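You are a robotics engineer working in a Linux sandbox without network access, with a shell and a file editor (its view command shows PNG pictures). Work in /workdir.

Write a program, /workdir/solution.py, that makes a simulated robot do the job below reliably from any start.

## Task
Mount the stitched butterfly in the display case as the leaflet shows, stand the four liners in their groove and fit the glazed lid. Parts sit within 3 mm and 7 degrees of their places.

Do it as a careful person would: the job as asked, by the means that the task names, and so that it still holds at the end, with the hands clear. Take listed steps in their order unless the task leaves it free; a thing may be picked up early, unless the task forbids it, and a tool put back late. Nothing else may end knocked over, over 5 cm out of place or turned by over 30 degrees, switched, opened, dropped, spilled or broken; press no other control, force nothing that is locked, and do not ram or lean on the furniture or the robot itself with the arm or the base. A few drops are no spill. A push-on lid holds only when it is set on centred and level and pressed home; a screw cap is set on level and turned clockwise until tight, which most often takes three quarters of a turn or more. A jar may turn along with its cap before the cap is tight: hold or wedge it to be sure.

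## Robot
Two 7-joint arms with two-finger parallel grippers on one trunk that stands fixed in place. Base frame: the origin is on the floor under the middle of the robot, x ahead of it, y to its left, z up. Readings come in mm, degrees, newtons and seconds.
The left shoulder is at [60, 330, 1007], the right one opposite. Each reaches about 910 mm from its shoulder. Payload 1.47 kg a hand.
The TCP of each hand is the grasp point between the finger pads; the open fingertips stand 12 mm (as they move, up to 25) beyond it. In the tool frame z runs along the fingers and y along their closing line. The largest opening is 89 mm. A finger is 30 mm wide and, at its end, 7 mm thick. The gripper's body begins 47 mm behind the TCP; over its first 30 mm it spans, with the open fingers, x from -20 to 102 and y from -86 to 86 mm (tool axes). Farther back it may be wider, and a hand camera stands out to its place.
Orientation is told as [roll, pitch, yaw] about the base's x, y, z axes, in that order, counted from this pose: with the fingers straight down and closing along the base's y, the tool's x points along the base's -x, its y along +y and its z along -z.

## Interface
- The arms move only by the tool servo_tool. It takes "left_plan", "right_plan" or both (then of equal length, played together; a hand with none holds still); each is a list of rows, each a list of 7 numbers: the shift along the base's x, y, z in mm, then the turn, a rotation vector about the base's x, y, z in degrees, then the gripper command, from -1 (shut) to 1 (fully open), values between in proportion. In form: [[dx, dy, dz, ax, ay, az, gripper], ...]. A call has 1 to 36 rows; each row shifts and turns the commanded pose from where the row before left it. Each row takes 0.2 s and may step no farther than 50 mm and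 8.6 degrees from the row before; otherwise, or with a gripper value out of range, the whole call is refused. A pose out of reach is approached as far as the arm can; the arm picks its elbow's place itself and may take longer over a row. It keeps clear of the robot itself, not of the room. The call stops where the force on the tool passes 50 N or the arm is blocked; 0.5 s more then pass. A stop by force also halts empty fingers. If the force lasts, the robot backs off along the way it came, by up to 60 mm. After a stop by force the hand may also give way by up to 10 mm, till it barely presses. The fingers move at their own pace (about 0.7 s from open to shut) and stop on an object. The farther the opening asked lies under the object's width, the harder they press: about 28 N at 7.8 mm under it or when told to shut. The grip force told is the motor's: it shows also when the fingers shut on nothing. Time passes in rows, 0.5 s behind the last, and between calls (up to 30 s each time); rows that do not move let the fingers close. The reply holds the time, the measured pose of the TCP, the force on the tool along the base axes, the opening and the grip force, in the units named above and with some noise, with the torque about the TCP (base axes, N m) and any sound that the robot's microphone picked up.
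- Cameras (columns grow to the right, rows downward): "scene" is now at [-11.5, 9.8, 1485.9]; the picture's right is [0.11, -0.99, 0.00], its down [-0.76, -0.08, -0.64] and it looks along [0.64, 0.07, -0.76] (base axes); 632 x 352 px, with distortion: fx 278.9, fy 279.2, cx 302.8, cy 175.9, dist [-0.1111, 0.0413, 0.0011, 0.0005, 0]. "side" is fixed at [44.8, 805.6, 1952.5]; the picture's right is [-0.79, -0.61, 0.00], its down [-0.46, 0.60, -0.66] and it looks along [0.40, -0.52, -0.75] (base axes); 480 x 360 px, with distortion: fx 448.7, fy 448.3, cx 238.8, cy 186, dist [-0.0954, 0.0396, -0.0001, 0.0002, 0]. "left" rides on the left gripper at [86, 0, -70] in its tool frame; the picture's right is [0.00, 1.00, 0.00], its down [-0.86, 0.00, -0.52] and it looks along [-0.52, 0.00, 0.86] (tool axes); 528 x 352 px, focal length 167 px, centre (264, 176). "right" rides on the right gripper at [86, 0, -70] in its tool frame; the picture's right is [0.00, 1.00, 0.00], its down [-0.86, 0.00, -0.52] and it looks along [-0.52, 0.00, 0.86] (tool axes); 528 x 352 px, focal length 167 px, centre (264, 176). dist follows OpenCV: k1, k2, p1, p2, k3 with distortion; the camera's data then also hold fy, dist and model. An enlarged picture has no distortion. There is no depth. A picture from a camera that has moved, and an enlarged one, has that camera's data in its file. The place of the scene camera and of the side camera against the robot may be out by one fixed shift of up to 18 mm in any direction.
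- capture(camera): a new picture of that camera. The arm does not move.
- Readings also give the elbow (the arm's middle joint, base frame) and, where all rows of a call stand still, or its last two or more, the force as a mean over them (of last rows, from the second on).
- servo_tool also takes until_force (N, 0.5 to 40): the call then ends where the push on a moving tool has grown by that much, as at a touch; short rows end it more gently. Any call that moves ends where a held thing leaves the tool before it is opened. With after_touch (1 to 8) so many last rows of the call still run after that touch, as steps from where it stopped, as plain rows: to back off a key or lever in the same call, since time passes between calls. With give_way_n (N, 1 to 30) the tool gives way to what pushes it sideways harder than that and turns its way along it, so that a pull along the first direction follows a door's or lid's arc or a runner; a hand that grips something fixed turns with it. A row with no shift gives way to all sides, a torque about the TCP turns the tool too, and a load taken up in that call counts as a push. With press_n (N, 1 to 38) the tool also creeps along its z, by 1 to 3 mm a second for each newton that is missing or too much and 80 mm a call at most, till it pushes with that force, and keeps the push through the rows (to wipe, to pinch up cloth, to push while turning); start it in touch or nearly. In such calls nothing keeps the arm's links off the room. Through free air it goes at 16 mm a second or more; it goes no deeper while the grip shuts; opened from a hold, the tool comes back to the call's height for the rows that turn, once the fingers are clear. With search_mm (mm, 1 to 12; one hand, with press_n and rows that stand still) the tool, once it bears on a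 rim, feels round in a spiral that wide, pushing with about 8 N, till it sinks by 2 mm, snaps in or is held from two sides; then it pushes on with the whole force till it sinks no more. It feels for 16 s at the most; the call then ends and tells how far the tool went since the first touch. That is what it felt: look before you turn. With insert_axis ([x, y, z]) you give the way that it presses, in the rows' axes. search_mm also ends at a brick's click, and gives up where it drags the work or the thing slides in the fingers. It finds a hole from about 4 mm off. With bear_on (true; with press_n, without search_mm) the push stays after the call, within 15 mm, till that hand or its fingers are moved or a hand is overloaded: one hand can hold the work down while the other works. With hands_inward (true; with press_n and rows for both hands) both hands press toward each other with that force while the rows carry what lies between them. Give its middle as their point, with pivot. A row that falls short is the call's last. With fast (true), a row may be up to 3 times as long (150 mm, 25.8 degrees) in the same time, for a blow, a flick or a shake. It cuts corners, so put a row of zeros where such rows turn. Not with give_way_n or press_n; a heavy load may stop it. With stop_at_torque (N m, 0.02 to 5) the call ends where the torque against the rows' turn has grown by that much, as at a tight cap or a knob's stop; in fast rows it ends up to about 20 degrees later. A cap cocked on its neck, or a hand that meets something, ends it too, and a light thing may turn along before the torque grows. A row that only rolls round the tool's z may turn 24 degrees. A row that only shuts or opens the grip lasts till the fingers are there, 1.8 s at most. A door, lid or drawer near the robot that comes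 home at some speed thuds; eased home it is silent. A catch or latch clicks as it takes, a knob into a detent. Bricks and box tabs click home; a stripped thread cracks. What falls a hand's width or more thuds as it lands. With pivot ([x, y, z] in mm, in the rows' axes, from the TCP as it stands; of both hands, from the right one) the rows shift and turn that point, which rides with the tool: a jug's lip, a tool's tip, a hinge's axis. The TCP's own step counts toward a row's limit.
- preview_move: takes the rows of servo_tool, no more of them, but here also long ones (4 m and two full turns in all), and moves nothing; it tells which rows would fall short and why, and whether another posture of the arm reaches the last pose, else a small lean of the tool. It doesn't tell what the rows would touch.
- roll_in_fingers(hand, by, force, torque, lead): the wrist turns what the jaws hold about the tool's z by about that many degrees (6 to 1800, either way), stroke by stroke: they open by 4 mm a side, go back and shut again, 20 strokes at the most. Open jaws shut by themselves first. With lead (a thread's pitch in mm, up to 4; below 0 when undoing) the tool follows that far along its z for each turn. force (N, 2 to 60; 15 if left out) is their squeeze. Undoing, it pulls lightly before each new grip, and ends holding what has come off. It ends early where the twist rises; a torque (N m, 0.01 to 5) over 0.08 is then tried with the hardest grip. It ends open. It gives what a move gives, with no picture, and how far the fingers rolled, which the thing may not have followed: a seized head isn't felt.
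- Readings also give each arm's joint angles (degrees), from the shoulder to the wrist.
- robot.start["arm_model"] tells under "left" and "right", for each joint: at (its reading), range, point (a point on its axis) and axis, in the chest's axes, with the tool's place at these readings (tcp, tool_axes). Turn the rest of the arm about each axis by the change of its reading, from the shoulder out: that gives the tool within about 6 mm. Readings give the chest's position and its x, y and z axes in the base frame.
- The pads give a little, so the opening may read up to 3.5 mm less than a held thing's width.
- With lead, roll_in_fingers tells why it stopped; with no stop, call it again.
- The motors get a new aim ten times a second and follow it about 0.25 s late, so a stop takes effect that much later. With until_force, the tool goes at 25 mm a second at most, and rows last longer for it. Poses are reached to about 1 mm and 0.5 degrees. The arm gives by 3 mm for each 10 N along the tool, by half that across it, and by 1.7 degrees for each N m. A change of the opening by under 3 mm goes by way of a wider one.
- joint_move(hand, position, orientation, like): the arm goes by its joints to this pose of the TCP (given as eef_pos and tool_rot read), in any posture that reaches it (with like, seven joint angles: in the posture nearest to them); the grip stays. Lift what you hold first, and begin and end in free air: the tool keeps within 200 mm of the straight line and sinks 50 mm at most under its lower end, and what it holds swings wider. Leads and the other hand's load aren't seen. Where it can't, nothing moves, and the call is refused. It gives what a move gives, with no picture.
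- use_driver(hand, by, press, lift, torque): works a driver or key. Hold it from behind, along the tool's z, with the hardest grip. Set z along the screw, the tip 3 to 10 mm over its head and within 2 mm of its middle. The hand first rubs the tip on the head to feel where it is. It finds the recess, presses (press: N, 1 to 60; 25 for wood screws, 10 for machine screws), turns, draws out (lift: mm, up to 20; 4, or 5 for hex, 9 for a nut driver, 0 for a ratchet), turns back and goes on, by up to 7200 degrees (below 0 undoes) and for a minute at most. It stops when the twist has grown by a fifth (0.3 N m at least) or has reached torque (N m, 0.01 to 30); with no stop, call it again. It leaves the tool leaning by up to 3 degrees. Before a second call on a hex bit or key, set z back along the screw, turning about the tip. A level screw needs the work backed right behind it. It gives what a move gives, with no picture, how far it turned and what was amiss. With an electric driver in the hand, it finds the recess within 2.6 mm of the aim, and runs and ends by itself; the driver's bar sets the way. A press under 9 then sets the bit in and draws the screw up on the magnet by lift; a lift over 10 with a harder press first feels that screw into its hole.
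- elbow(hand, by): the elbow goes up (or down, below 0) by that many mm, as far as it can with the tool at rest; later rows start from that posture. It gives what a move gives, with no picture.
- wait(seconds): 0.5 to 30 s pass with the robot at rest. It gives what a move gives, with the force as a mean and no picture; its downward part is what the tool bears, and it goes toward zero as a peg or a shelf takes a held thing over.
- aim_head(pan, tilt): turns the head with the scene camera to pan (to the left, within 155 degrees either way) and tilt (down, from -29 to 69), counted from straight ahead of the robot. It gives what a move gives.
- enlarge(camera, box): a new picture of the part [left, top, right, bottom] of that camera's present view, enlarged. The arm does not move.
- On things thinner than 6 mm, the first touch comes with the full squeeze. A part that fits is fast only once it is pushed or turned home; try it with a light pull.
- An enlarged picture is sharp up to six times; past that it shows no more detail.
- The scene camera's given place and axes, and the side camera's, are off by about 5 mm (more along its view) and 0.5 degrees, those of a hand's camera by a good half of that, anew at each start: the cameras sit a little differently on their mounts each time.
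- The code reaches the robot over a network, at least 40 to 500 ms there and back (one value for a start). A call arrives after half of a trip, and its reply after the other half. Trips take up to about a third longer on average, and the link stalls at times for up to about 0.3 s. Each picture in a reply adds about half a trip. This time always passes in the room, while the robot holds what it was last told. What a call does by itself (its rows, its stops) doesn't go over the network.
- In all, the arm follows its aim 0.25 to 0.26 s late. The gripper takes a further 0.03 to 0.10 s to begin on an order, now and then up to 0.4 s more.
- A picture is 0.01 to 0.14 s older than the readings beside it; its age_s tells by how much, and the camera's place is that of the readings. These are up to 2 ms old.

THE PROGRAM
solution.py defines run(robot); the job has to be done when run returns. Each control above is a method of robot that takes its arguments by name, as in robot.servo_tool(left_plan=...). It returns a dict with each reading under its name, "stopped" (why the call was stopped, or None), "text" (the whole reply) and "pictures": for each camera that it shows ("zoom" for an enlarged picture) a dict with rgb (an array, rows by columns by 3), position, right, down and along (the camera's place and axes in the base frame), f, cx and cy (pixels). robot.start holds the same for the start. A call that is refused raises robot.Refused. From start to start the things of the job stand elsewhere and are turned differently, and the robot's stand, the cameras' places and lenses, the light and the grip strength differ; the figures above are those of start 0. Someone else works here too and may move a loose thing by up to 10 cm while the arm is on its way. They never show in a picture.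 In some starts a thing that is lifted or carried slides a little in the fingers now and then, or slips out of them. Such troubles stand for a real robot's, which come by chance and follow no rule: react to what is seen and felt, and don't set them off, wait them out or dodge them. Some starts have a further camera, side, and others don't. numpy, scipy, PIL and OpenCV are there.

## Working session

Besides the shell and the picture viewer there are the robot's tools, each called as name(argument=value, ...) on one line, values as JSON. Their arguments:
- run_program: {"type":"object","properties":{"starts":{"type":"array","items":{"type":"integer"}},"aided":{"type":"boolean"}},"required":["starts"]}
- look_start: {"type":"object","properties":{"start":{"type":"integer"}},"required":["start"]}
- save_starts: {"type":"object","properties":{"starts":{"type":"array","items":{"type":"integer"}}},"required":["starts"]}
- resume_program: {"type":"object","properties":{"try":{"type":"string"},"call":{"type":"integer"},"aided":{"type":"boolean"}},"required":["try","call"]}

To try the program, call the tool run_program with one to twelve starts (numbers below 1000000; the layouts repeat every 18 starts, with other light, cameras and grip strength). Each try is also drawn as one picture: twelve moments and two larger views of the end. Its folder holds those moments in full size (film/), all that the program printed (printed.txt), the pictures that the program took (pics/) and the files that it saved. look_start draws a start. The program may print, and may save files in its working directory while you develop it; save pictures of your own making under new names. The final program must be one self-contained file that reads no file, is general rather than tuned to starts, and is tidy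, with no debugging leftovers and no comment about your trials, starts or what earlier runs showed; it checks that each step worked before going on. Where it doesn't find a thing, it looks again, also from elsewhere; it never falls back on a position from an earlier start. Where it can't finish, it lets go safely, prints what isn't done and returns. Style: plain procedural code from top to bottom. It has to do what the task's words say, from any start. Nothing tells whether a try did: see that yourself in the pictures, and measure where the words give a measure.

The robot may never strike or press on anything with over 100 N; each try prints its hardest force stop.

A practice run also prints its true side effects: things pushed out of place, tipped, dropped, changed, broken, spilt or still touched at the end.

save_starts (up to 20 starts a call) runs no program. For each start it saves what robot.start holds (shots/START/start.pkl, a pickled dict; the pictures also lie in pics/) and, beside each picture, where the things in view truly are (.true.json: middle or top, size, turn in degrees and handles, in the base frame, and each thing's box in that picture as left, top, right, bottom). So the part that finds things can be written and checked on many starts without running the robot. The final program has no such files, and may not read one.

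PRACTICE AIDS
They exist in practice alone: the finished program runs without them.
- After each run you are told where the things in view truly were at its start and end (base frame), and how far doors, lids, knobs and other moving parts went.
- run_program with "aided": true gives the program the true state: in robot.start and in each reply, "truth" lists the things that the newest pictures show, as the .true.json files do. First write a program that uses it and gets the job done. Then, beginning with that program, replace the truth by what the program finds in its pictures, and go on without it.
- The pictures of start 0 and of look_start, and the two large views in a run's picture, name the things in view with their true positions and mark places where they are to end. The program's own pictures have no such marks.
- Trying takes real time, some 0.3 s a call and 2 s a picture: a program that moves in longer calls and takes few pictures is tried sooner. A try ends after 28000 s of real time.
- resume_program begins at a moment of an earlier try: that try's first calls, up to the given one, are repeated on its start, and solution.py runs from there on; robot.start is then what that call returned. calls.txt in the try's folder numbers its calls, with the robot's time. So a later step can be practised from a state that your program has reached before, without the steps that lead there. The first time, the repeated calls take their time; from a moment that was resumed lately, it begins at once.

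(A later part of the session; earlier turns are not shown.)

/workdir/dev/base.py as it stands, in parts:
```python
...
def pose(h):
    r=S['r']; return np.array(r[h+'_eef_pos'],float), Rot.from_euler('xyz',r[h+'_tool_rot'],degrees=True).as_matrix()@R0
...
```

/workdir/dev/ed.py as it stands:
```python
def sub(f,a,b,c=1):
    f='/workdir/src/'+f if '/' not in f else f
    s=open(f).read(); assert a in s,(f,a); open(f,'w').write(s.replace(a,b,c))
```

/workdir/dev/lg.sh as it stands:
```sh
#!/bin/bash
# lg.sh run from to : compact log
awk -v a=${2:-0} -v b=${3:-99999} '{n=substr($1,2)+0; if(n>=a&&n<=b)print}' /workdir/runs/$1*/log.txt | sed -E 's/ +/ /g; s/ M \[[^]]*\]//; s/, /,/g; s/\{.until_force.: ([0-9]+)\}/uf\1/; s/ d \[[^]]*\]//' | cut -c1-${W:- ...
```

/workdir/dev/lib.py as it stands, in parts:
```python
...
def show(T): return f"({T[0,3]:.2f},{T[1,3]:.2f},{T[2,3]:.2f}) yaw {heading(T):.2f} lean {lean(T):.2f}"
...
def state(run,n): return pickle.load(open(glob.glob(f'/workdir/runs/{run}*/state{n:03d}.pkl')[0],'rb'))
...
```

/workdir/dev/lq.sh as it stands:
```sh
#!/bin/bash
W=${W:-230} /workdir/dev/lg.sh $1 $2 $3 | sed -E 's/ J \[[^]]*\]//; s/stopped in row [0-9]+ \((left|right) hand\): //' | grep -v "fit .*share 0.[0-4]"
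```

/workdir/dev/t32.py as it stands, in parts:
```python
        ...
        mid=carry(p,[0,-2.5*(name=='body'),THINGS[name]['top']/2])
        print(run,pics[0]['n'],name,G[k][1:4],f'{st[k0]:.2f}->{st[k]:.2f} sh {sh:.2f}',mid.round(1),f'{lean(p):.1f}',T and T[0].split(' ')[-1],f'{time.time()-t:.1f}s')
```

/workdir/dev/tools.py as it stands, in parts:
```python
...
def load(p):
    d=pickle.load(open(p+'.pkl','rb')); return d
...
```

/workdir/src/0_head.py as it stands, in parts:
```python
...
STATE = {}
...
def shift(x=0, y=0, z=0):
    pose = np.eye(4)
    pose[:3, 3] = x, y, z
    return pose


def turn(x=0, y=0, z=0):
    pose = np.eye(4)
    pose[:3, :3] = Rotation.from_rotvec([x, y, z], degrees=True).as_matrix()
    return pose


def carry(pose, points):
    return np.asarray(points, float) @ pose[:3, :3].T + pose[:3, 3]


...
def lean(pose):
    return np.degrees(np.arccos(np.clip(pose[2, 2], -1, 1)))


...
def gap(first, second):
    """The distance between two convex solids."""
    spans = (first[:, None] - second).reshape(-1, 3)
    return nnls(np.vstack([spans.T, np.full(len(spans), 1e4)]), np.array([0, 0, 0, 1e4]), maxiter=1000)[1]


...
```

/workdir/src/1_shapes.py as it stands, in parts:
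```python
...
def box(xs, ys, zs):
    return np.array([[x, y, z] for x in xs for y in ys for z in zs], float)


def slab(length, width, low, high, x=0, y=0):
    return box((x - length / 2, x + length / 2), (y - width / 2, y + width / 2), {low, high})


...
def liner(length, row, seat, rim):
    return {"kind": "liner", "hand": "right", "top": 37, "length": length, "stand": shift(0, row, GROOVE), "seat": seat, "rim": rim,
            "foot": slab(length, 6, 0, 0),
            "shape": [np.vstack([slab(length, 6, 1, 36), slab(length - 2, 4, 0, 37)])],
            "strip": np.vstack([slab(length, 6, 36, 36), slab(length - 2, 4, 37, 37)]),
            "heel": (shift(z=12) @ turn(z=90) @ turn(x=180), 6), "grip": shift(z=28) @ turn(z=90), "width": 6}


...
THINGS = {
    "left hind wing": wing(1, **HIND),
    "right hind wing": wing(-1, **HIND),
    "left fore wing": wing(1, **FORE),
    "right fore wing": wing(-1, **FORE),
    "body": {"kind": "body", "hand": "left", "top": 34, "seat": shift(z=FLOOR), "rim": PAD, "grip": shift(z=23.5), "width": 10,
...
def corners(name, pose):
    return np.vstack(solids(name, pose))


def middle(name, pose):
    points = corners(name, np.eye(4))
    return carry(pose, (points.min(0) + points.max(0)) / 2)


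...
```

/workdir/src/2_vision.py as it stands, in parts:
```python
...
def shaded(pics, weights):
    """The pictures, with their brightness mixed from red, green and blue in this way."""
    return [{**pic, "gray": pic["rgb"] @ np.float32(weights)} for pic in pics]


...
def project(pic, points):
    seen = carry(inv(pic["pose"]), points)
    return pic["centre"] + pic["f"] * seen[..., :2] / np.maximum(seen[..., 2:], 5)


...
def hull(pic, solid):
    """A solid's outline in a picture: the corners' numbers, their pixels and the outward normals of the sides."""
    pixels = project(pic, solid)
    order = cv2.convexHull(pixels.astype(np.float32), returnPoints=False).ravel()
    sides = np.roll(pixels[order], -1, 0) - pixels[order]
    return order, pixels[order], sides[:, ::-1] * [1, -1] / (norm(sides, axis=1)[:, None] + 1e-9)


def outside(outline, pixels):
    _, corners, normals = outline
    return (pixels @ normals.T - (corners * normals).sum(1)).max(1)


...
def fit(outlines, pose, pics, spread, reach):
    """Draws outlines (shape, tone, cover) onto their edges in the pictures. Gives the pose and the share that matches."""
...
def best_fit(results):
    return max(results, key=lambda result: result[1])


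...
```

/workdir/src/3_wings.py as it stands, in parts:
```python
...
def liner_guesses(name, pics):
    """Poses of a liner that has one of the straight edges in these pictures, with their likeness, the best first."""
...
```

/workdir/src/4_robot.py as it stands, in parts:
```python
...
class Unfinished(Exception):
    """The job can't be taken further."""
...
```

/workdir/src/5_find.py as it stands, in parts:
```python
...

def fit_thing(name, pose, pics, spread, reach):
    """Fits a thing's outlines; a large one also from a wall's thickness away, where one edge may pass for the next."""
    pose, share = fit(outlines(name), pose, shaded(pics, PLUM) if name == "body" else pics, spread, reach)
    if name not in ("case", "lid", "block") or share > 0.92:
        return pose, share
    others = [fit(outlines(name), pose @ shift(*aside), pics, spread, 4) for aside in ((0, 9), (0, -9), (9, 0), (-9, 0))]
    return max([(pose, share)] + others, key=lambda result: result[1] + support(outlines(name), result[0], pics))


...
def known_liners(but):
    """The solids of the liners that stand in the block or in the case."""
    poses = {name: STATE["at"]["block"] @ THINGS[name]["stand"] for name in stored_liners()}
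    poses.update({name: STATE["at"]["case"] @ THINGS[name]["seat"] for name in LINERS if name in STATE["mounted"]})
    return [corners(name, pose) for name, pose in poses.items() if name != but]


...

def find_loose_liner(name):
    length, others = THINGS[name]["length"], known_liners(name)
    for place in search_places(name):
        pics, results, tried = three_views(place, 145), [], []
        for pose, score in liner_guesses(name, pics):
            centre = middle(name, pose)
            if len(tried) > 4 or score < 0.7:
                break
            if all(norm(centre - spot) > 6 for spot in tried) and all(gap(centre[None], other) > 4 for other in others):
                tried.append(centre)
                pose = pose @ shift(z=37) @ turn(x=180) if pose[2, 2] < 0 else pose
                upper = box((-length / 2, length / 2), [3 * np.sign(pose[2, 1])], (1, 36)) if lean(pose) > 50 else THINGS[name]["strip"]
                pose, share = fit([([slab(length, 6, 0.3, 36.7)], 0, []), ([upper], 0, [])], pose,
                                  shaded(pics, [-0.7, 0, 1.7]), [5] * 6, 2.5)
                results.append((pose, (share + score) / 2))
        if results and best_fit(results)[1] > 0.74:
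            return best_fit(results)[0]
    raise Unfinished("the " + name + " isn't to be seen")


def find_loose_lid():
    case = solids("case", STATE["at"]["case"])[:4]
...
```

View /workdir/pics/c.png

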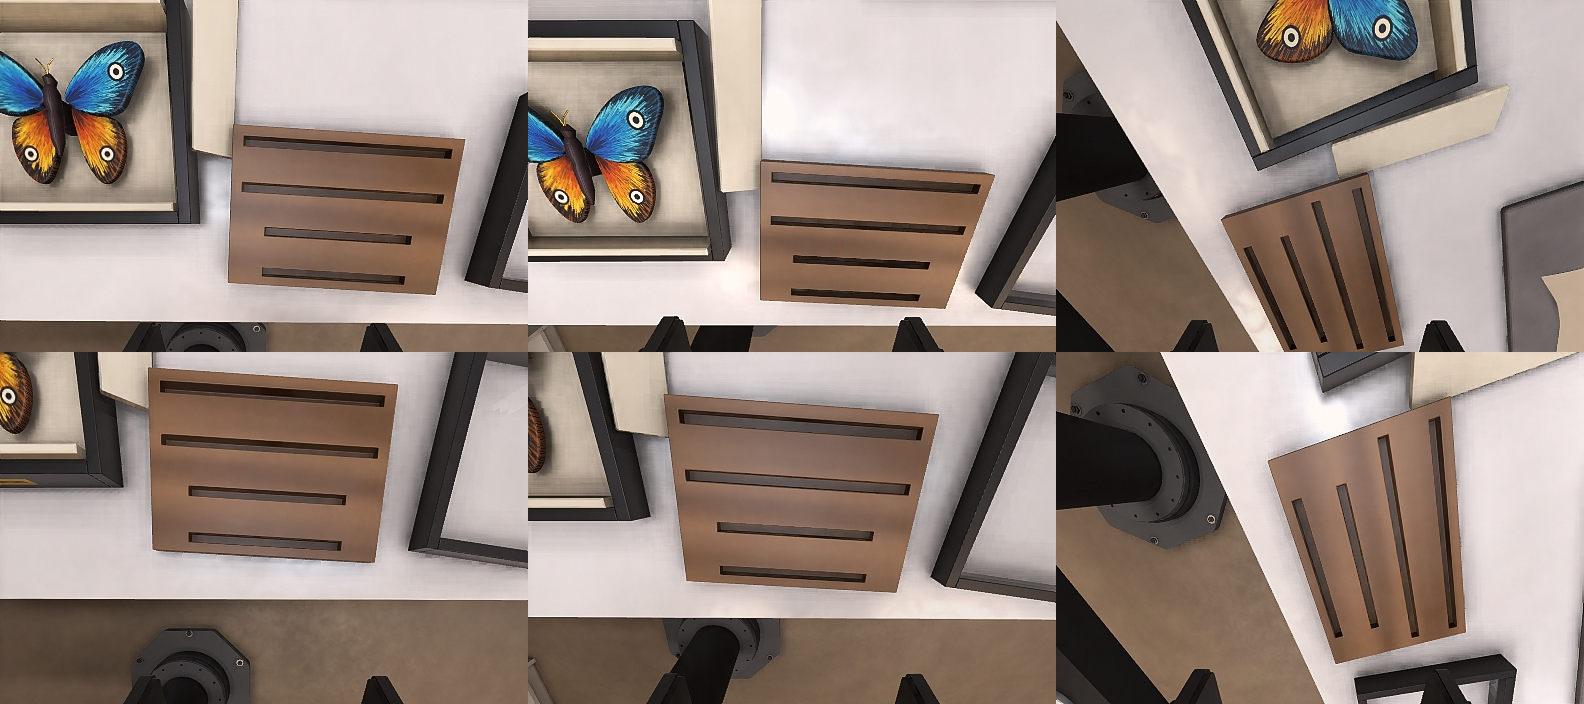

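```bash
cd /workdir/dev; W=200 ./lq.sh 029_start9 312 410 | grep -v "g89\|> find\|> plan\|> pick_up\|< pick_up\|elbow\|joint_move" | sed -E 's/(hind|fore) wing\[[^]]*\]y-?[0-9]+t[0-9]+ ?//g; s/(butterfly body|liner block|display case|wing board|glazed lid)\[[^]]*\]y-?[0-9]+t[0-9]+ ?//g' | cut -c1-170
```

```text
[312] . r 3 [0. 0. 0.] g0 (461.2,-21.0,838.6|3.4,0.4) F [1.1,-0.3,-0.2] w 0.0 21.9
[312] DROP near liner 0.84
[312] < gauge None 
[312] < insert False 
[313] . r 2 [ 0. 0. 20.] g0 (460.9,-21.3,858.3|3.4,0.4) F [0.0,-1.1,-1.0] w 0.0 23.2
[313] > set_down near liner right (0.0,0.9,-47.9|-90.0,0.0)
[314] . r 1 [0. 0. 0.] g0 (461.2,-21.0,858.5|3.4,0.4) F [0.3,0.2,0.3] w 0.0 22.9
[315] . r 3 [0. 0. 0.] g8 (461.2,-21.0,858.4|3.4,0.4) F [-0.3,0.4,-0.7] w 7.8 0.1
[316] . r 6 [-0.2 -0.2 45. ] g8 (462.1,-20.0,904.8|3.4,0.6) F [-1.3,0.0,-0.9] w 7.8 0.0
[318] T long liner[463,-76,790]y-87t0
[318] fit case [318] (537.4,-16.3,740.0|-86.6,0.0) share 0.85
[318] fit case [318] (546.6,-15.7,740.0|-86.5,0.0) share 0.63
[318] fit case [318] (532.9,-16.6,740.0|-86.5,0.0) share 0.67
[318] < find_large (537.4,-16.3,740.0|-86.6,0.0) 
[318] > slide case pic [[(-50.0,-75.0,46.8|90.0,0.0),10],[(-50.0,-75.0,46.8|-90.0,0.0),10],[(0.0,-75.0,46.8|90.0,0.0),10]] [(527.4,-70.2,740.0|-87.9,0.0),(564.0,-70.2,740
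[318] > take_hold case left (-50.0,-75.0,46.8|-90.0,0.0) 10 True
[320] . l 13 [ 98.8 -410.3 -213.5] g23 (458.7,28.3,805.8|-176.5,0.2) F [0.8,0.4,0.1] w 22.8 0.0
[321] fit case [321] (537.9,-14.6,740.0|-85.8,0.0) share 0.70
[321] fit case [321] (545.3,-13.9,740.0|-86.4,0.0) share 0.52
[321] fit case [321] (532.2,-15.2,740.0|-85.6,0.0) share 0.51
[322] . l 3 [ 0.7 1.4 -3. ] g23 (459.6,29.9,803.0|-176.0,0.3) F [-1.3,-0.2,-0.2] w 22.8 0.0
[323] . l 6 [ -0.2 -0.2 -16.2] g23 uf5 (459.7,30.7,787.0|-175.5,0.2) F [0.4,-1.1,0.1] w 22.8 0.1
[324] . l 3 [0. 0. 0.] g1 (459.9,30.8,787.2|-175.6,0.1) F [-0.4,0.4,-0.2] w 10.1 27.8
[324] < take_hold True 
[325] . l 20 [ 27.8 -52.7 0. ] g1 uf15 (488.1,-21.6,787.3|-177.9,0.3) F [-1.9,0.4,-0.2] w 10.1 28.0
[326] . l 3 [0. 0. 0.] g18 (488.1,-21.5,787.3|-177.9,0.3) F [0.8,0.5,-0.2] w 17.5 0.0
[327] . l 3 [ 0. 0. 45.] g18 (488.1,-21.0,832.5|-177.9,0.2) F [1.3,-0.8,1.2] w 17.5 0.1
[328] T long line
[328] fit case [328] (564.6,-69.6,740.0|-87.3,0.0) share 1.00
[329] . l 3 [ 0. 0. 77.5] g18 (487.4,-22.0,910.4|-177.9,0.2) F [0.9,0.4,0.3] w 17.5 0.1
[336] < find_loose_liner (449.0,-79.2,742.2|-85.0,82.3) 
[336] < plan_pick [left,[[(78.5,22.4,18.5|-90.0,90.0),37.00],[(0.0,0.0,52.7|-90.0,0.0),6]]] 
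[336] > take_hold near liner left (78.5,22.4,18.5|-90.0,90.0) 37.00 False
[338] . l 16 [ 84.8 -594.3 -195.5] g46 (443.9,-152.6,825.3|-176.8,7.9) F [0.1,-0.7,0.0] w 45.6 0.1
[339] . l 6 [ -2.7 -3.7 -30.8] g46 (442.6,-156.8,794.7|-176.9,8.2) F [0.6,-0.8,0.3] w 45.6 0.0
[340] . l 3 [-1.4 0.5 -0.2] g46 (441.4,-156.3,794.5|-177.1,7.7) F [0.1,-0.4,-0.5] w 45.6 0.0
[341] . l 8 [ -3.5 -1.1 -24.7] g46 uf5 (438.3,-158.4,770.0|-177.0,8.2) F [0.3,0.5,-0.5] w 45.6 0.1
[342] . l 3 [0. 0. 0.] g28 (438.1,-158.5,769.9|-177.0,8.2) F [0.1,0.5,-1.0] w 27.4 0.0
[343] . l 3 [0. 0. 0.] g47 (438.1,-158.4,769.9|-177.0,8.2) F [-0.5,0.0,0.1] w 47.3 0.1
[344] . l 3 [ 4.1 1.3 29.7] g47 (441.7,-157.3,798.5|-177.0,8.1) F [0.6,-0.2,0.3] w 47.3 0.1
[344] < take_hold False 
[345] . l 4 [ 0. 0. 111.5] g47 (442.2,-156.8,910.1|-177.0,8.1) F [0.4,0.3,-0.5] w 47.3 0.1
[348] T long liner[429,-82,743]y-89t90
[352] < find_loose_liner (446.5,-80.9,745.4|90.8,87.5) 
[352] < plan_pick [right,[[(-38.5,-22.5,18.5|-90.0,90.0),37.00],[(0.0,0.0,52.7|-90.0,0.0),6]]] 
[352] > take_hold near liner right (-38.5,-22.5,18.5|-90.0,90.0) 37.00 False
[353] . r 6 [-17.2 19.4 -80.1] g46 (431.3,-119.2,823.0|0.7,2.5) F [0.7,0.4,0.7] w 45.9 0.0
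[354] . r 6 [ -0.8 -0.2 -29.2] g46 (430.2,-118.8,794.0|0.7,2.5) F [-0.3,-0.4,0.3] w 45.9 0.1
[355] . r 8 [ -0.9 -0.7 -27.1] g46 uf5 (429.3,-120.2,766.5|0.6,2.5) F [0.2,-0.3,0.6] w 45.9 0.1
[356] . r 3 [0. 0. 0.] g28 (431.9,-120.0,770.5|0.1,2.2) F [1.3,-1.0,6.7] w 27.0 2.1
[357] . r 3 [0. 0. 0.] g47 (431.9,-119.9,770.4|0.1,2.3) F [-0.2,0.4,0.5] w 47.4 0.1
[358] . r 3 [ 1.2 0.1 30. ] g47 (430.2,-119.9,798.5|0.1,2.7) F [0.1,1.1,0.4] w 47.4 0.1
[358] < take_hold False 
[360] T long liner[425,-81,743]y-90t90
[364] < find_loose_liner (443.2,-80.8,744.5|-90.5,85.0) 
[364] < plan_pick [left,[[(38.5,23.4,18.5|-90.0,90.0),37.00],[(0.0,0.0,52.7|-90.0,0.0),6]]] 
[364] > take_hold near liner left (38.5,23.4,18.5|-90.0,90.0) 37.00 False
[366] . l 16 [ 71.1 -559.1 -196.1] g46 (434.7,-119.3,824.2|179.4,5.1) F [0.5,0.4,-0.1] w 47.3 0.1
[367] . l 6 [ -6. -0.1 -30. ] g46 (427.1,-119.1,794.1|179.9,5.2) F [0.4,-0.2,0.0] w 47.3 0.2
[368] . l 3 [ 1.6 -0.3 0.1] g46 (427.9,-119.3,793.3|179.9,5.2) F [0.1,-0.2,0.0] w 47.3 0.1
[369] . l 8 [ -1.5 -0. -26. ] g46 uf5 (426.2,-119.1,766.8|179.6,4.9) F [0.2,0.1,-0.1] w 47.3 0.0
[370] . l 3 [0. 0. 0.] g28 (427.3,-119.9,769.3|179.6,4.8) F [0.3,0.7,3.8] w 28.5 2.5
[371] . l 3 [0. 0. 0.] g47 (426.5,-118.9,767.5|179.6,4.8) F [-0.1,-0.6,0.5] w 46.3 0.1
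[372] . l 3 [ 2.5 0. 29.9] g47 (428.3,-118.3,797.9|179.6,4.8) F [0.1,0.8,-0.8] w 46.3 0.0
[372] < take_hold False 
[373] . l 4 [ 0. 0. 112.1] g47 (428.8,-119.3,911.2|179.6,4.8) F [0.2,-0.2,-0.5] w 46.3 0.0
[376] T long liner[420,-82,743]y-91t90
[380] < find_loose_liner (437.6,-81.6,744.0|-91.9,86.2) 
[380] < plan_pick [left,[[(-41.5,22.0,18.5|-90.0,90.0),37.00],[(0.0,0.0,52.7|-90.0,0.0),6]]] 
[380] > take_hold near liner left (-41.5,22.0,18.5|-90.0,90.0) 37.00 False
[382] . l 14 [ 64.5 -480.4 -197.5] g46 (425.8,-40.6,821.9|178.5,3.8) F [-0.2,-1.1,-0.7] w 46.3 0.0
[383] . l 6 [ -2.6 0.3 -29.3] g46 (422.0,-39.8,793.4|179.0,3.9) F [-0.5,0.3,0.5] w 46.3 0.2
[384] . l 3 [ 1.2 -0.5 -0.8] g46 (424.1,-40.9,792.6|178.5,3.8) F [-0.6,0.0,0.2] w 46.3 0.2
[385] . l 8 [ -2.7 0.9 -27. ] g46 uf5 (421.2,-39.6,765.3|178.5,3.8) F [0.0,0.3,-0.3] w 46.3 0.2
[386] . l 3 [0. 0. 0.] g28 (422.7,-40.1,768.4|178.8,3.9) F [0.1,0.8,5.8] w 35.3 25.2
[386] < take_hold True 
[387] . l 5 [ 0. 0. 14.] g28 (420.3,-39.1,769.9|178.9,3.8) F [0.0,-0.5,-0.6] w 27.9 0.1 the held thing left the tool; the commanded pose is no
[388] . l 1 [0. 0. 0.] g28 (420.4,-39.3,769.9|178.9,3.8) F [-0.4,-0.1,0.1] w 27.9 0.0
[388] > set_down near liner left (-18.5,41.5,-22.9|90.0,90.0)
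[389] . l 1 [0. 0. 0.] g28 (420.4,-39.3,770.0|178.9,3.8) F [0.1,0.0,0.4] w 27.9 0.0
[390] . l 3 [0. 0. 0.] g36 (420.4,-39.3,769.9|178.9,3.8) F [-0.8,-0.5,-0.3] w 36.2 0.1
[391] . l 6 [ 3. -0.4 44.9] g36 (423.3,-40.2,815.5|178.9,3.8) F [0.0,0.5,0.0] w 36.2 0.1
[392] . l 4 [ 0. 0. 94.5] g36 (423.7,-38.3,908.4|178.9,3.7) F [0.9,0.3,0.2] w 36.2 0.1
[395] T long liner[413,-81,743]y-89t90
[399] < find_loose_liner (430.6,-81.1,746.1|-90.1,89.3) 
[399] < plan_pick [left,[[(-41.5,21.4,18.5|-90.0,90.0),37.00],[(0.0,0.0,52.7|-90.0,0.0),6]]] 
[399] > take_hold near liner left (-41.5,21.4,18.5|-90.0,90.0) 37.00 False
[401] . l 14 [ 52.1 -480.1 -197.4] g46 (412.3,-42.7,824.1|-179.5,1.1) F [-0.3,-0.1,0.1] w 46.0 0.0
[402] . l 6 [ -0. 2.4 -30.9] g46 (412.2,-38.5,790.9|-179.3,0.9) F [0.0,0.4,-0.4] w 46.0 0.2
[403] . l 3 [ 0.1 -1.8 2.3] g46 (412.3,-40.5,792.8|-179.3,0.9) F [-0.3,0.2,0.8] w 46.0 0.1
[404] . l 8 [ -0.4 0.5 -26.6] g46 uf5 (411.0,-39.2,766.9|-179.8,1.3) F [0.3,0.0,-0.5] w 46.0 0.1
[405] . l 2 [ 0.9 -0.8 -0.7] g46 uf4 (412.3,-39.1,765.6|-179.3,0.9) F [0.0,0.0,0.1] w 46.0 0.1
[406] . l 3 [0. 0. 0.] g28 (412.4,-40.0,766.0|-179.3,0.8) F [-0.5,0.3,0.4] w 36.7 22.7
[406] < take_hold True 
[407] . l 5 [ 0. 0. 14.] g28 (413.0,-40.2,780.9|-179.3,0.8) F [-0.2,-1.1,-0.5] w 36.7 22.7
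[408] . l 1 [0. 0. 0.] g28 (413.0,-40.2,780.7|-179.3,0.8) F [0.5,0.2,0.0] w 36.7 22.3
[409] . l 4 [ 0. 0. 50.] g28 (414.0,-39.8,830.8|-179.3,0.8) F [-0.5,1.0,0.0] w 36.7 22.4
[410] . l 1 [0. 0. 0.] g28 (413.9,-39.8,830.4|-179.3,0.8) F [0.1,-0.2,0.3] w 36.7 22.2
[410] > hand_over near liner left (-41.5,19.1,18.5|-90.0,90.0) (0.0,0.0,52.7|-90.0,0.0) 6
```

```bash
cd /workdir/dev; grep -E "fit case|DROP" ../runs/029_start9/log.txt | awk -F'[][]' '$2>280 && $2<320' | cut -c1-100 | grep -v "share 0.[0-6]"; W=200 ./lq.sh 029_start9 305 312 | cut -c1-150
python3 - <<'E'
from ed import sub
sub('5_find.py','''def find_loose_liner(name):
    length, others = THINGS[name]["length"], known_liners(name)
''','''def in_line_with(others, pose, pics):
    """Tells whether a liner at this pose would mostly show where these other solids show."""
    points = carry(pose, np.linspace([-50, 0, 24], [50, 0, 24], 9))
    return np.mean([np.min([outside(hull(pic, other), project(pic, points)) for other in others], 0) < 2 for pic in pics]) > 0.6


def laid_flat(name, pose):
    """A liner's pose, set exactly on the table if it nearly lies there."""
    if corners(name, pose)[:, 2].max() > STATE["table"] + 12:
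        return pose
    along = np.degrees(np.arctan2(pose[1, 0], pose[0, 0]))
    return shift(*middle(name, pose)[:2], STATE["table"] + 3) @ turn(z=along) @ turn(x=90) @ shift(z=-18.5)


def find_loose_liner(name):
    length, others = THINGS[name]["length"], known_liners(name)
''')
sub('5_find.py','''all(gap(centre[None], other) > 4 for other in others):''','''not in_line_with(others, pose @ shift(z=-5.5), pics):''')
sub('5_find.py','''np.linspace([-50, 0, 24], [50, 0, 24], 9)''','''np.linspace([-50, 0, 18.5], [50, 0, 18.5], 9)''')
sub('5_find.py','''pose @ shift(z=-5.5), pics''','''pose, pics''')
sub('5_find.py','''            return best_fit(results)[0]
    raise Unfinished("the " + name + " isn't to be seen")


def find_loose_lid''','''            return laid_flat(name, best_fit(results)[0])
    raise Unfinished("the " + name + " isn't to be seen")


def find_loose_lid''')
E
cat > v14.py <<'E'
from lib import *
import lib, re, multiprocessing as mp
def one(job):
    run,n,name,end,old,truth=job
    L=looks(run); st=state(run,n); STATE.update(st)
    ks=[k for k in sorted(L) if n<k<=end]; used=[]
    def tv(place,radius):
        if len(ks)<3: raise Unfinished("no more")
        used.append(1); return [L[ks.pop(0)] for _ in range(3)]
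    lib.three_views=tv; info=[]
    lf=lib.laid_flat
    def lf2(name,pose): info.append(corners(name,pose)[:,2].max()-STATE['table']); return lf(name,pose)
    lib.laid_flat=lf2
    try: p=lib.find_loose_liner(name); res=f"{middle(name,p).round(1)} lean {lean(p):.0f} top {info[0]:.1f}"
    except Unfinished: res='none'
    lib.laid_flat=lf
    return f"{run} {n} {name[:5]} v{len(used)} old {old} | {res} | {truth}"
jobs=[]
for f in sorted(glob.glob('/workdir/runs/02[1-9]_*/log.txt')):
    run=f.split('/')[-2]; cur=None; tr={}
    for l in open(f):
        m=re.match(r'\[(\d+)\] *> find_loose_liner (.*)',l)
        if m: cur=(int(m[1]),m[2].strip()); tr=[]
        if cur and ' T ' in l: tr+=[t for t in re.findall(r'(?:long|short) liner(\[[^]]*\]y-?\d+t\d+)',l) if ', 763]' not in t]
        m=re.match(r'\[(\d+)\] *< find_loose_liner (.*)',l)
        if m and cur and os.path.exists(f'/workdir/runs/{run}/state{cur[0]:03d}.pkl'): jobs.append((run+'/'[:0],*cur,int(m[1]),m[2].strip(),tr[-1] if tr else '')); cur=None
def looks(run,_l=looks): return _l(run+'/.'[:0])
with mp.get_context('fork').Pool(4) as P:
    for r in P.imap(one,[j for j in jobs if len(glob.glob(f'/workdir/runs/{j[0]}*'))==1]): print(r,flush=True)
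E
timeout 560 python3 v14.py
```

```text
[286]      fit case [286] (535.9,-15.3,740.0|-86.4,0.0) d [ 0.02  0.08  0.    0.    0.   -0.01] shar
[297]     fit case [297] (537.1,-15.7,740.0|-86.5,0.0) d [ 0.44  1.19  0.    0.    0.   -0.08] share
[299]     fit case [299] (537.1,-15.7,740.0|-86.5,0.0) d [ 0.02 -0.04  0.    0.    0.   -0.01] share
[312]    DROP near liner 0.84
[318]     fit case [318] (537.4,-16.3,740.0|-86.6,0.0) d [-4.07 -7.35  0.    0.    0.   -1.56] share
[318]     fit case [318] (546.6,-15.7,740.0|-86.5,0.0) d [-0.03  0.23  0.    0.    0.    0.08] share
[318]     fit case [318] (536.8,-7.0,740.0|-86.5,0.0) d [-0.35  0.01  0.    0.    0.    0.03] share 
[305] . r 6 [ 0.3 -0.5 -16.7] g19 uf5 (473.5,-287.5,793.2|1.1,0.3) F [0.1,-0.6,0.2] w 19.1 0.1
[306] . r 2 [-1. -1. -0.5] g19 uf4 (472.4,-288.5,792.2|1.6,0.3) F [-0.3,-1.3,0.0] w 19.1 0.0
[307] . r 3 [0. 0. 0.] g0 (472.6,-289.4,792.4|1.6,0.2) F [-0.3,-0.1,-0.1] w 6.0 26.9
[307] < take_hold True 
[308] . r 5 [ 0. 0. 14.] g0 (472.3,-290.4,805.6|1.6,0.2) F [-0.5,1.6,-0.3] w 6.0 27.0
[309] . r 1 [0. 0. 0.] g0 (472.3,-290.2,805.4|1.6,0.2) F [0.0,0.4,-0.4] w 6.0 27.7
[309] < pick_up [right,(0.0,0.9,-47.9|-90.0,0.0)] 
[309] > insert near liner right (0.0,0.9,-47.9|-90.0,0.0)
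[309] > gauge near liner right (0.0,0.9,-47.9|-90.0,0.0) (0.0,-75.0,32.0|0.0,0.0)
[310] . r 2 [ 0. 0. 32.5] g0 (472.8,-289.3,838.6|1.6,0.2) F [0.0,-0.3,0.2] w 6.0 26.4
[311] . r 14 [-10. 269.1 0. ] g20 (461.1,-20.9,838.7|3.4,0.4) F [0.0,0.2,0.6] w 20.0 0.1
[312] . r 3 [0. 0. 0.] g0 (461.2,-21.0,838.6|3.4,0.4) F [1.1,-0.3,-0.2] w 0.0 21.9
[312] DROP near liner 0.84
[312] < gauge None 
[312] < insert False 
021_start108 295 near  v1 old (627.2,-208.9,744.4|91.9,1.1) | [ 625.3 -208.8  763.9] lean 2 top 42.5 | 
021_start120 317 left  v1 old (433.0,-260.4,745.1|-94.9,3.0) | [ 434.  -260.4  763.5] lean 3 top 42.2 | 
023_start22 419 far l v1 old (584.8,-221.5,759.0|-85.6,12.5) | [ 585.  -225.5  777.1] lean 12 top 73.2 | 
023_start22 440 far l v1 old (585.7,-224.6,758.0|95.2,12.4) | [ 585.9 -228.5  776. ] lean 12 top 72.0 | 
```

```bash
cd /workdir/dev; grep -E "fit case" ../runs/029_start9/log.txt | grep -v "share 0.[0-6]" | sed -E 's/^\[([0-9]+)\] *fit case \[[^]]*\] \(([0-9.]+),([-0-9.]+),.*/\1 \2 \3/' | awk '{if ((($2-x)^2+($3-y)^2)>100) print; x=$2; y=$3}' | head; nproc; uptime
```

```text
20 624.0 -62.2
52 563.1 -70.4
66 527.2 -11.3
328 564.6 -69.6
2
 08:53:17 up 14:45,  0 users,  load average: 2.23, 4.20, 2.70
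```

```bash
cd /workdir/dev; pkill -f v14.py; W=200 ./lq.sh 029_start9 50 68 | cut -c1-190; ls ../runs/029_start9/film
```

```text
[50] . r 3 [0. 0. 0.] g18 (486.5,-23.3,786.1|2.2,0.1) F [0.7,0.1,0.2] w 17.7 0.2
[51] . r 3 [ 0. 0. 45.] g18 (485.7,-23.6,831.1|2.2,0.1) F [-0.6,-0.6,-1.1] w 17.7 0.0
[52] T display case[563,-71,756]y-88t0
[52] fit case [52] (563.1,-70.4,740.0|-88.0,0.0) share 0.93
[52] > calibrate left case
[53] . r 3 [ 0. 0. 78.9] g18 (485.6,-23.7,909.3|2.2,0.1) F [0.4,0.7,-1.0] w 17.7 0.1
[54] . joint_move [-21.4,-31.5,0.8,137.2,0.8,74.1,-20.9] (359.4,-440.5,1019.4|-90.1,0.4) t 103.5
[55] . l 15 [ 175.7 -556.8 -99.5] g89 (534.6,-118.0,922.3|-29.9,10.0) F [0.3,1.0,-0.1] w 89.1 0.0
[56] . elbow [42.9,43.0,6.4,62.6,-14.1,78.1,111.1] (535.4,-117.7,921.8|-29.9,9.9) t 108.5
[58] . l 11 [-29.3 47.8 -87. ] g89 (504.7,-68.5,833.1|-90.2,0.2) F [0.0,0.5,-0.3] w 89.1 0.0
[59] T display case[528,-14,756]y-87t0
[60] . l 11 [23.4 59.6 25.1] g89 (528.4,-10.0,858.4|-149.9,12.2) F [-0.4,0.6,0.1] w 89.1 0.2
[61] . elbow [16.3,22.1,19.6,112.1,-3.5,36.0,-23.3] (528.5,-10.2,858.3|-149.8,12.2) t 115.4
[62] T embroidery hoop[873,252,744]y40t0
[63] . l 14 [ 81.1 19.3 -43.2] g89 (610.0,9.7,815.9|149.9,39.9) F [-0.1,-0.6,-0.1] w 89.1 0.1
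[64] fit case [57] (567.1,-71.9,740.0|-88.0,0.0) share 0.97
[64] > find_large case left [563.06 -70.43 754. ]
[65] . l 20 [-128.3 -79.6 101.4] g89 (482.0,-70.0,916.6|-90.2,18.1) F [0.6,0.9,0.4] w 89.1 0.1
[66] fit case [66] (527.2,-11.3,739.0|-87.3,0.0) share 0.96
[66] < find_large (527.2,-11.3,739.0|-87.3,0.0) 
[67] . l 10 [17.9 12.5 3.2] g89 (501.0,-57.2,920.5|-29.8,9.8) F [-0.3,0.0,0.4] w 89.1 0.1
00_0s.png
01_36s.png
02_86s.png
03_128s.png
04_197s.png
05_274s.png
06_431s.png
07_607s.png
08_798s.png
09_934s.png
10_1092s.png
11_1215s.png
```

```bash
cd /workdir/dev; cat >> lib.py <<'E'
def some_looks(run,lo,hi):
    out={}
    for f,z in zip(sorted(glob.glob(f'/workdir/runs/{run}/look*.pkl'),key=lambda s:int(s.split('look')[-1][:-4])),sorted(glob.glob(f'/workdir/runs/{run}/pics/*zoom*.png'),key=lambda s:int(s.split('/')[-1].split('_')[0]))):
        if lo<int(f.split('look')[-1][:-4])<=hi:
            d=pickle.load(open(f,'rb')); raw=cv2.imread(z)[:,:,::-1].copy(); rgb=cv2.GaussianBlur(raw.astype(np.float32),(0,0),0.6)
            out[d['n']]={**d,'raw':raw,'rgb':rgb,'gray':rgb.mean(2)}
    return out
E
python3 - <<'E'
s=open('v14.py').read()
s=s.replace("L=looks(run); st=state(run,n)","L=some_looks(run,n,end); st=pickle.load(open(f'/workdir/runs/{run}/state{n:03d}.pkl','rb'))")
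s=s[:s.index("def looks(run,_l")]+"print(len(jobs),flush=True)\nfor j in jobs[int(sys.argv[1])::2]: print(one(j),flush=True)\n"
s=s.replace("import lib, re, multiprocessing as mp","import lib, re\ncv2.setNumThreads(1)")
open('v14.py','w').write(s)
E
export OMP_NUM_THREADS=1 OPENBLAS_NUM_THREADS=1; (timeout 540 python3 - 0 < v14.py > o0.txt 2>&1 &  timeout 540 python3 - 1 < v14.py > o1.txt 2>&1; wait); cat o0.txt o1.txt | sort | cut -c1-150
```

```text
021_start108 295 near  v1 old (627.2,-208.9,744.4|91.9,1.1) | [ 625.3 -208.8  763.9] lean 2 top 42.5 | 
021_start120 317 left  v1 old (433.0,-260.4,745.1|-94.9,3.0) | [ 434.  -260.4  763.5] lean 3 top 42.2 | 
023_start22 419 far l v1 old (584.8,-221.5,759.0|-85.6,12.5) | [ 585.  -225.5  777.1] lean 12 top 73.2 | 
023_start22 440 far l v1 old (585.7,-224.6,758.0|95.2,12.4) | [ 585.9 -228.5  776. ] lean 12 top 72.0 | 
023_start29 366 near  v1 old (621.0,-250.9,753.5|-90.0,0.3) | [ 621.1 -250.8  772. ] lean 0 top 51.0 | 
023_start29 415 left  v2 old (608.9,-175.5,739.7|1.0,26.1) | none | 
024_start201 352 far l v2 old (643.9,-123.6,769.3|88.1,10.5) | [ 643.9 -120.2  787.4] lean 11 top 80.9 | 
024_start201 446 left  v1 old (578.1,-66.9,785.4|151.4,92.6) | [586.6 -50.5 784.5] lean 93 top 49.7 | 
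024_start205 535 far l v1 old (646.5,-50.9,765.3|84.9,7.6) | [646.8 -48.4 783.7] lean 8 top 73.1 | 
024_start205 615 left  v1 old (433.0,-171.6,756.9|105.1,86.0) | [ 450.8 -166.6  758.2] lean 86 top 22.8 | 
024_start205 627 left  v1 old (440.0,-158.0,759.8|105.0,92.0) | [ 457.9 -153.6  759.2] lean 92 top 23.8 | [457, -153, 757]y-76t90
024_start205 641 left  v1 old (438.8,-159.4,759.2|-74.3,90.7) | [ 456.7 -154.8  759. ] lean 91 top 23.5 | [455, -155, 757]y-75t90
024_start210 356 far l v2 old (579.3,-167.3,763.8|-92.8,16.2) | [ 579.  -172.5  781.6] lean 16 top 82.7 | 
024_start210 444 left  v1 old (587.9,66.0,775.7|-4.9,88.5) | [586.3  47.5 776.2] lean 89 top 40.0 | 
024_start213 448 near  v1 old (428.6,-68.2,758.2|92.1,89.9) | [410.1 -68.8 758.2] lean 90 top 21.7 | 
024_start213 554 right v1 old (446.2,-38.1,761.7|-34.8,95.4) | [435.7 -53.2 760. ] lean 95 top 24.8 | 
024_start213 571 right v1 old (427.5,-65.3,758.8|146.8,86.4) | [437.4 -49.7 759.9] lean 86 top 25.1 | [437, -50, 757]y-33t90
024_start213 587 right v1 old (447.6,-34.3,758.5|-20.1,89.4) | [441.1 -51.6 758.7] lean 89 top 22.5 | [441, -53, 757]y-21t90
024_start213 604 right v1 old (451.7,-36.4,759.1|-22.3,89.9) | [444.4 -53.4 759.1] lean 90 top 23.2 | [444, -54, 757]y-23t90
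026_start302 328 far l v1 old (627.9,-39.4,771.8|90.9,0.2) | [627.9 -39.4 790.3] lean 0 top 69.2 | 
026_start304 312 near  v1 old (521.4,-276.6,745.0|86.5,1.1) | [ 521.7 -276.5  763.5] lean 1 top 42.6 | 
026_start304 329 near  v1 old (521.3,-276.4,746.1|-93.5,0.5) | [ 521.5 -276.5  764.6] lean 1 top 43.2 | 
026_start305 367 left  v1 old (540.6,74.1,745.0|-1.7,2.2) | [540.6  73.4 763.5] lean 2 top 42.3 | 
026_start306 405 left  v1 old (586.3,-212.6,749.2|90.8,9.0) | [ 588.8 -211.1  767.5] lean 9 top 51.2 | 
026_start309 297 near  v8 old (534.8,-148.7,772.6|-95.2,12.2) | [ 535.  -152.6  790.7] lean 12 top 86.4 | 
026_start309 430 right v1 old (506.4,-249.0,754.8|92.6,8.6) | [ 509.1 -249.   773.1] lean 9 top 52.2 | 
026_start311 387 near  v1 old (475.1,-324.5,749.0|87.9,3.3) | [ 475.5 -323.5  767.5] lean 3 top 50.4 | 
027_start7 166 left  v1 old (433.3,-185.5,758.1|103.5,91.6) | [ 451.3 -181.2  757.6] lean 92 top 21.3 | 
027_start7 180 left  v1 old (432.9,-186.5,758.4|102.8,92.0) | [ 450.9 -182.4  757.7] lean 92 top 21.6 | [450, -183, 757]y-77t90
027_start7 85 far l v1 old (649.2,-29.7,764.2|87.5,7.2) | [649.4 -27.4 782.5] lean 7 top 71.5 | 
028_start14 115 far l v1 old (620.4,55.2,745.3|-90.7,5.9) | [622.3  55.1 763.7] lean 6 top 43.0 | 
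028_start14 141 far l v1 old (645.5,54.9,745.9|-91.0,9.9) | [648.7  54.8 764.1] lean 10 top 43.0 | 
028_start14 177 far l v1 old (561.4,51.2,767.3|-83.9,91.3) | [579.5  55.  766.9] lean 91 top 38.8 | 
028_start14 81 far l v1 old (612.4,-157.3,745.7|90.9,1.6) | [ 612.9 -157.2  764.2] lean 2 top 43.2 | 
028_start6 150 left  v1 old (438.2,-178.3,757.9|103.1,89.8) | [ 456.2 -174.   758. ] lean 90 top 21.4 | 
028_start6 172 left  v1 old (391.8,-70.1,752.4|134.2,93.1) | [403.9 -56.1 751.4] lean 93 top 20.5 | [423, -187, 764]y-90t8
028_start6 249 left  v1 old (579.1,80.0,771.0|-0.1,73.9) | [578.8  97.8 776.1] lean 74 top 45.1 | [577, 100, 767]y-180t127
028_start6 263 left  v1 old (577.7,90.6,756.1|0.3,45.4) | [577.8 103.8 769. ] lean 45 top 43.7 | [577, 104, 768]y-180t132
028_start6 275 left  v1 old (579.4,92.3,756.4|0.1,46.8) | [579.6 105.8 769.1] lean 47 top 44.0 | [578, 106, 768]y180t132
028_start6 290 left  v1 old (579.0,95.4,756.4|0.3,46.9) | [579.1 108.9 769. ] lean 47 top 43.7 | [578, 109, 768]y-180t131
028_start6 300 left  v1 old (577.1,97.1,766.6|-179.4,34.9) | [577.3 107.7 781.8] lean 35 top 59.1 | [577, 111, 769]y-180t137
028_start6 315 left  v1 old (578.1,92.0,755.8|0.4,50.6) | [578.2 106.3 767.5] lean 51 top 41.3 | [577, 106, 767]y-180t127
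028_start6 330 left  v1 old (579.8,96.9,755.6|-0.4,50.6) | [580.  111.2 767.3] lean 51 top 40.8 | [579, 111, 767]y180t127
028_start9 115 near  v1 old (472.2,-288.5,745.1|-87.5,10.2) | [ 475.5 -288.3  763.4] lean 10 top 42.0 | 
029_start2 257 far l v1 old (617.0,-111.0,772.4|88.7,0.4) | [ 617.1 -111.1  790.9] lean 0 top 69.9 | 
029_start2 342 left  v1 old (550.1,-8.3,778.9|-20.2,86.6) | [545.5 -26.1 779.9] lean 87 top 50.3 | 
029_start2 410 right v1 old (540.3,-211.5,741.2|179.0,26.4) | [ 540.5 -203.3  757.8] lean 26 top 35.5 | 
029_start2 420 right v1 old (478.5,-211.1,738.9|1.3,23.3) | [ 478.2 -203.8  755.9] lean 23 top 34.3 | [479, -206, 757]y2t30
029_start4 277 far l v1 old (634.0,-93.2,765.4|90.5,7.7) | [634.  -90.7 783.7] lean 8 top 73.1 | 
029_start4 367 left  v1 old (577.4,45.9,776.1|-13.7,89.6) | [572.9  27.9 776.2] lean 90 top 39.4 | 
029_start4 442 right v1 old (561.8,-183.6,742.2|-1.1,38.5) | [ 561.9 -172.1  756.7] lean 39 top 32.8 | 
029_start4 452 right v4 old (574.9,16.2,767.4|-179.4,14.6) | none | [615, -176, 753]y-3t53
029_start4 487 right v6 old (612.0,-192.9,740.3|176.1,46.3) | [ 613.1 -179.6  753. ] lean 46 top 27.7 | 
029_start4 535 right v4 old (579.1,6.3,723.5|0.5,13.5) | none | [620, -176, 752]y-3t59
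029_start7 257 far l v1 old (652.9,-29.1,759.8|85.7,10.3) | [653.3 -25.8 778. ] lean 10 top 71.1 | 
029_start7 312 near  v1 old (512.8,-24.5,772.4|-93.0,0.4) | [512.7 -24.4 790.9] lean 0 top 69.6 | 
029_start7 363 left  v1 old (590.5,71.4,780.6|-23.4,88.2) | [585.1  53.8 781.2] lean 88 top 51.6 | 
029_start7 436 right v1 old (553.4,-118.6,740.4|163.6,0.9) | [ 553.1 -118.5  758.9] lean 1 top 38.4 | 
029_start7 458 right v1 old (599.2,-132.5,765.1|-120.3,86.7) | [ 581.1 -128.9  766.2] lean 87 top 50.5 | 
029_start9 328 near  v1 old (449.0,-79.2,742.2|-85.0,82.3) | [430.7 -80.1 744.7] lean 82 top 13.1 | 
029_start9 344 near  v1 old (446.5,-80.9,745.4|90.8,87.5) | [428.  -81.1 743. ] lean 90 top 10.4 | [429, -82, 743]y-89t90
029_start9 358 near  v1 old (443.2,-80.8,744.5|-90.5,85.0) | [424.7 -80.8 743. ] lean 90 top 10.9 | [425, -81, 743]y-90t90
029_start9 372 near  v1 old (437.6,-81.6,744.0|-91.9,86.2) | [419.2 -81.2 743. ] lean 90 top 10.3 | [420, -82, 743]y-91t90
029_start9 391 near  v1 old (430.6,-81.1,746.1|-90.1,89.3) | [412.1 -81.3 743. ] lean 90 top 10.6 | [413, -81, 743]y-89t90
029_start9 459 left  v1 old (429.8,-295.4,745.5|-89.7,8.2) | [ 432.5 -295.3  763.8] lean 8 top 42.6 | [393, -295, 764]y-90t8
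029_start9 516 right v1 old (547.3,-196.6,741.2|-179.3,48.9) | [ 546.8 -182.6  753.4] lean 49 top 28.3 | 
029_start9 528 right v1 old (552.1,-198.5,743.6|178.6,66.1) | [ 551.7 -181.6  751.1] lean 66 top 23.8 | [553, -182, 750]y1t63
029_start9 540 right v8 old (491.1,-163.9,744.2|177.0,90.5) | [ 490.5 -182.4  743. ] lean 90 top 8.5 | [491, -183, 743]y-1t90
029_start9 604 right v1 old (517.0,-210.0,741.7|-1.9,82.1) | [ 515.1 -228.2  744.2] lean 82 top 13.9 | [516, -229, 743]y-6t90
029_start9 617 right v1 old (518.0,-210.0,746.8|-8.1,93.4) | [ 514.9 -228.2  743. ] lean 90 top 11.4 | [516, -229, 743]y-9t90
70
70
```

```bash
cd /workdir/dev; cat > v15.py <<'E'
from lib import *
import re
cases=[('024_start205',615,757),('024_start205',627,757),('024_start205',641,757),('024_start213',448,757),('024_start213',554,757),('024_start213',571,757),('024_start213',587,757),('024_start213',604,757),('027_start7',166,757),('027_start7',180,757),('028_start6',150,757)]+[('029_start9',n,743) for n in (328,344,358,372,391,604,617)]
data=[]
for run,n,z in cases:
    txt=open(f'/workdir/runs/{run}/log.txt').read()
    name=re.search(rf'\[{n}\] *> find_loose_liner (.*)',txt)[1].strip()
    end=min(int(m) for m in re.findall(r'\[(\d+)\] *< find_loose_liner',txt) if int(m)>n)
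    L=some_looks(run,n,end); st=pickle.load(open(f'/workdir/runs/{run}/state{n:03d}.pkl','rb')); STATE.update(st)
    pics=[L[k] for k in sorted(L)[-3:]]; others=known_liners(name)
    pose=[p for p,s in liner_guesses(name,pics) if not in_line_with(others,p,pics)][0]
    data.append((run,n,z,name,pose,pics,STATE['table']))
pickle.dump(data,open('lying.pkl','wb'))
E
timeout 500 python3 - < v15.py; cat > v16.py <<'E'
from lib import *
data=pickle.load(open('lying.pkl','rb'))
for run,n,z,name,pose,pics,table in data:
    length=THINGS[name]['length']; pose = pose @ shift(z=37) @ turn(x=180) if pose[2, 2] < 0 else pose
    s=np.sign(pose[2,1]); out=[]
    up=box((-length/2,length/2),[3*s],(1,36)); up2=np.vstack([box((-length/2,length/2),[2*s],(0,37)),box((-length/2+1,length/2-1),[3*s],(1,36))])
    def rep(p): return f"{middle(name,p)[2]-z:5.1f} {np.degrees(np.arcsin(p[2,2])):5.1f} {np.degrees(np.arcsin(p[2,0])):4.1f}"
    out.append(rep(pose))
    for outs in ([([slab(length,6,.3,36.7)],0,[]),([up],0,[])],[([up],0,[])],[([up2],0,[])],[(THINGS[name]['shape'],0,[])]):
        p,sh=fit(outs,pose,shaded(pics,[-0.7,0,1.7]),[5]*6,2.5); out.append(rep(p)+f" {sh:.2f}")
    print(run[:12],n,f"{table-740:.1f}",' | '.join(out))
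E
python3 - < v16.py
```

```text
024_start205 615 -0.0   8.1   0.0  2.6 |   1.2   4.0 -0.3 0.72 |   0.5  -5.4 -0.6 0.77 |   0.5   0.9 -1.2 0.89 |   2.2   7.0  0.6 0.93
024_start205 627 -0.0   5.1   0.0  0.9 |   2.2  -2.0  0.9 0.78 |   2.2   1.2  0.8 0.65 |   1.5   1.8  2.2 0.85 |   1.6  -6.4  1.1 0.83
024_start205 641 -0.0   5.7  20.0  0.5 |   2.0  -0.7 -1.2 0.77 |   2.2   0.4 -0.9 0.66 |   1.8   1.9 -2.0 0.84 |   1.4   6.3 -1.6 0.80
024_start213 448 -0.1   2.6  10.0 -0.1 |   1.2   0.1 -0.2 0.72 |   1.2   6.1 -0.0 0.84 |   1.6  -1.6 -0.6 0.84 |   2.0  -6.7  0.7 0.79
024_start213 554 -0.1   6.5   0.0 -0.4 |   3.0  -5.4  0.0 0.78 |   1.5   9.1  0.2 0.74 |   1.9  -0.0 -0.6 0.82 |   3.1  -6.4 -0.2 0.87
024_start213 571 -0.1   5.5   0.0  0.8 |   2.9   3.6 -0.8 0.71 |   3.2   4.3 -0.3 0.63 |   0.5  -0.0  0.4 0.79 |   2.4   8.8 -1.4 0.75
024_start213 587 -0.1   2.3   0.0 -0.8 |   1.7   0.6  0.4 0.69 |   2.0  -7.6  1.4 0.59 |   0.9  -0.8  2.5 0.78 |   1.2   5.2  1.2 0.82
024_start213 604 -0.1   2.6  10.0  1.9 |   2.1   0.1  0.9 0.68 |   2.3   1.1  0.8 0.58 |   1.3   1.7  2.4 0.73 |   1.8   1.9  1.0 0.76
027_start7 166 -0.1   5.5   0.0 -0.4 |   0.6  -1.6  0.2 0.70 |   0.6  -6.4 -0.6 0.79 |   0.4   0.5 -1.3 0.94 |   1.5   6.5  0.4 0.90
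027_start7 180 -0.1   0.9   0.0  0.4 |   0.7  -2.0 -0.1 0.76 |   1.0  -2.5 -0.1 0.66 |   0.8  -4.2  0.5 0.81 |  -0.3   7.3  0.2 0.83
028_start6 150 0.1   1.5  10.0  0.4 |   1.0   0.2 -0.4 0.77 |   0.7  -6.4 -0.3 0.88 |   1.7   3.0 -0.4 0.88 |   0.7   8.1 -0.3 0.91
029_start9 328 -0.0  10.7  10.0  2.7 |   1.7   7.7  2.1 0.63 |   3.1   3.8  0.2 0.68 |   3.1   0.7  1.7 0.86 |   3.0  -5.5  1.6 0.85
029_start9 344 -0.0   8.6   9.9 -6.0 |   3.3   3.3  0.4 0.71 |   2.9   2.8 -0.3 0.65 |   2.2  -1.5 -1.8 0.79 |   2.7  -2.9  0.1 0.85
029_start9 358 -0.0  13.4   0.0  1.1 |   3.1   5.0 -0.2 0.67 |   2.7   4.2 -0.4 0.64 |   2.9  -0.9 -0.6 0.62 |   2.2  -1.8 -0.5 0.72
029_start9 372 -0.0   5.5   0.0 -5.1 |   2.2   3.8 -0.7 0.64 |   2.6   5.8 -0.5 0.68 |   2.3  -2.2 -0.9 0.75 |   2.5  -4.8 -0.5 0.86
029_start9 391 -0.0   7.5   0.0 -1.2 |   3.4   0.7 -0.7 0.65 |   2.6   7.6 -0.7 0.68 |   2.1   0.5 -1.4 0.74 |   3.2  -3.6 -0.4 0.83
029_start9 604 -0.0   2.7   0.0  1.0 |   0.5   1.0 -2.3 0.70 |   0.5  -2.5 -3.0 0.63 |   1.1  -1.1 -3.0 0.73 |   0.6   2.4 -2.2 0.79
029_start9 617 -0.0  12.8  10.0  1.7 |   2.7  -3.4  1.5 0.73 |   3.2  -3.0  1.1 0.66 |   3.7  11.8  1.4 0.63 |   4.2  17.7  0.8 0.66
```

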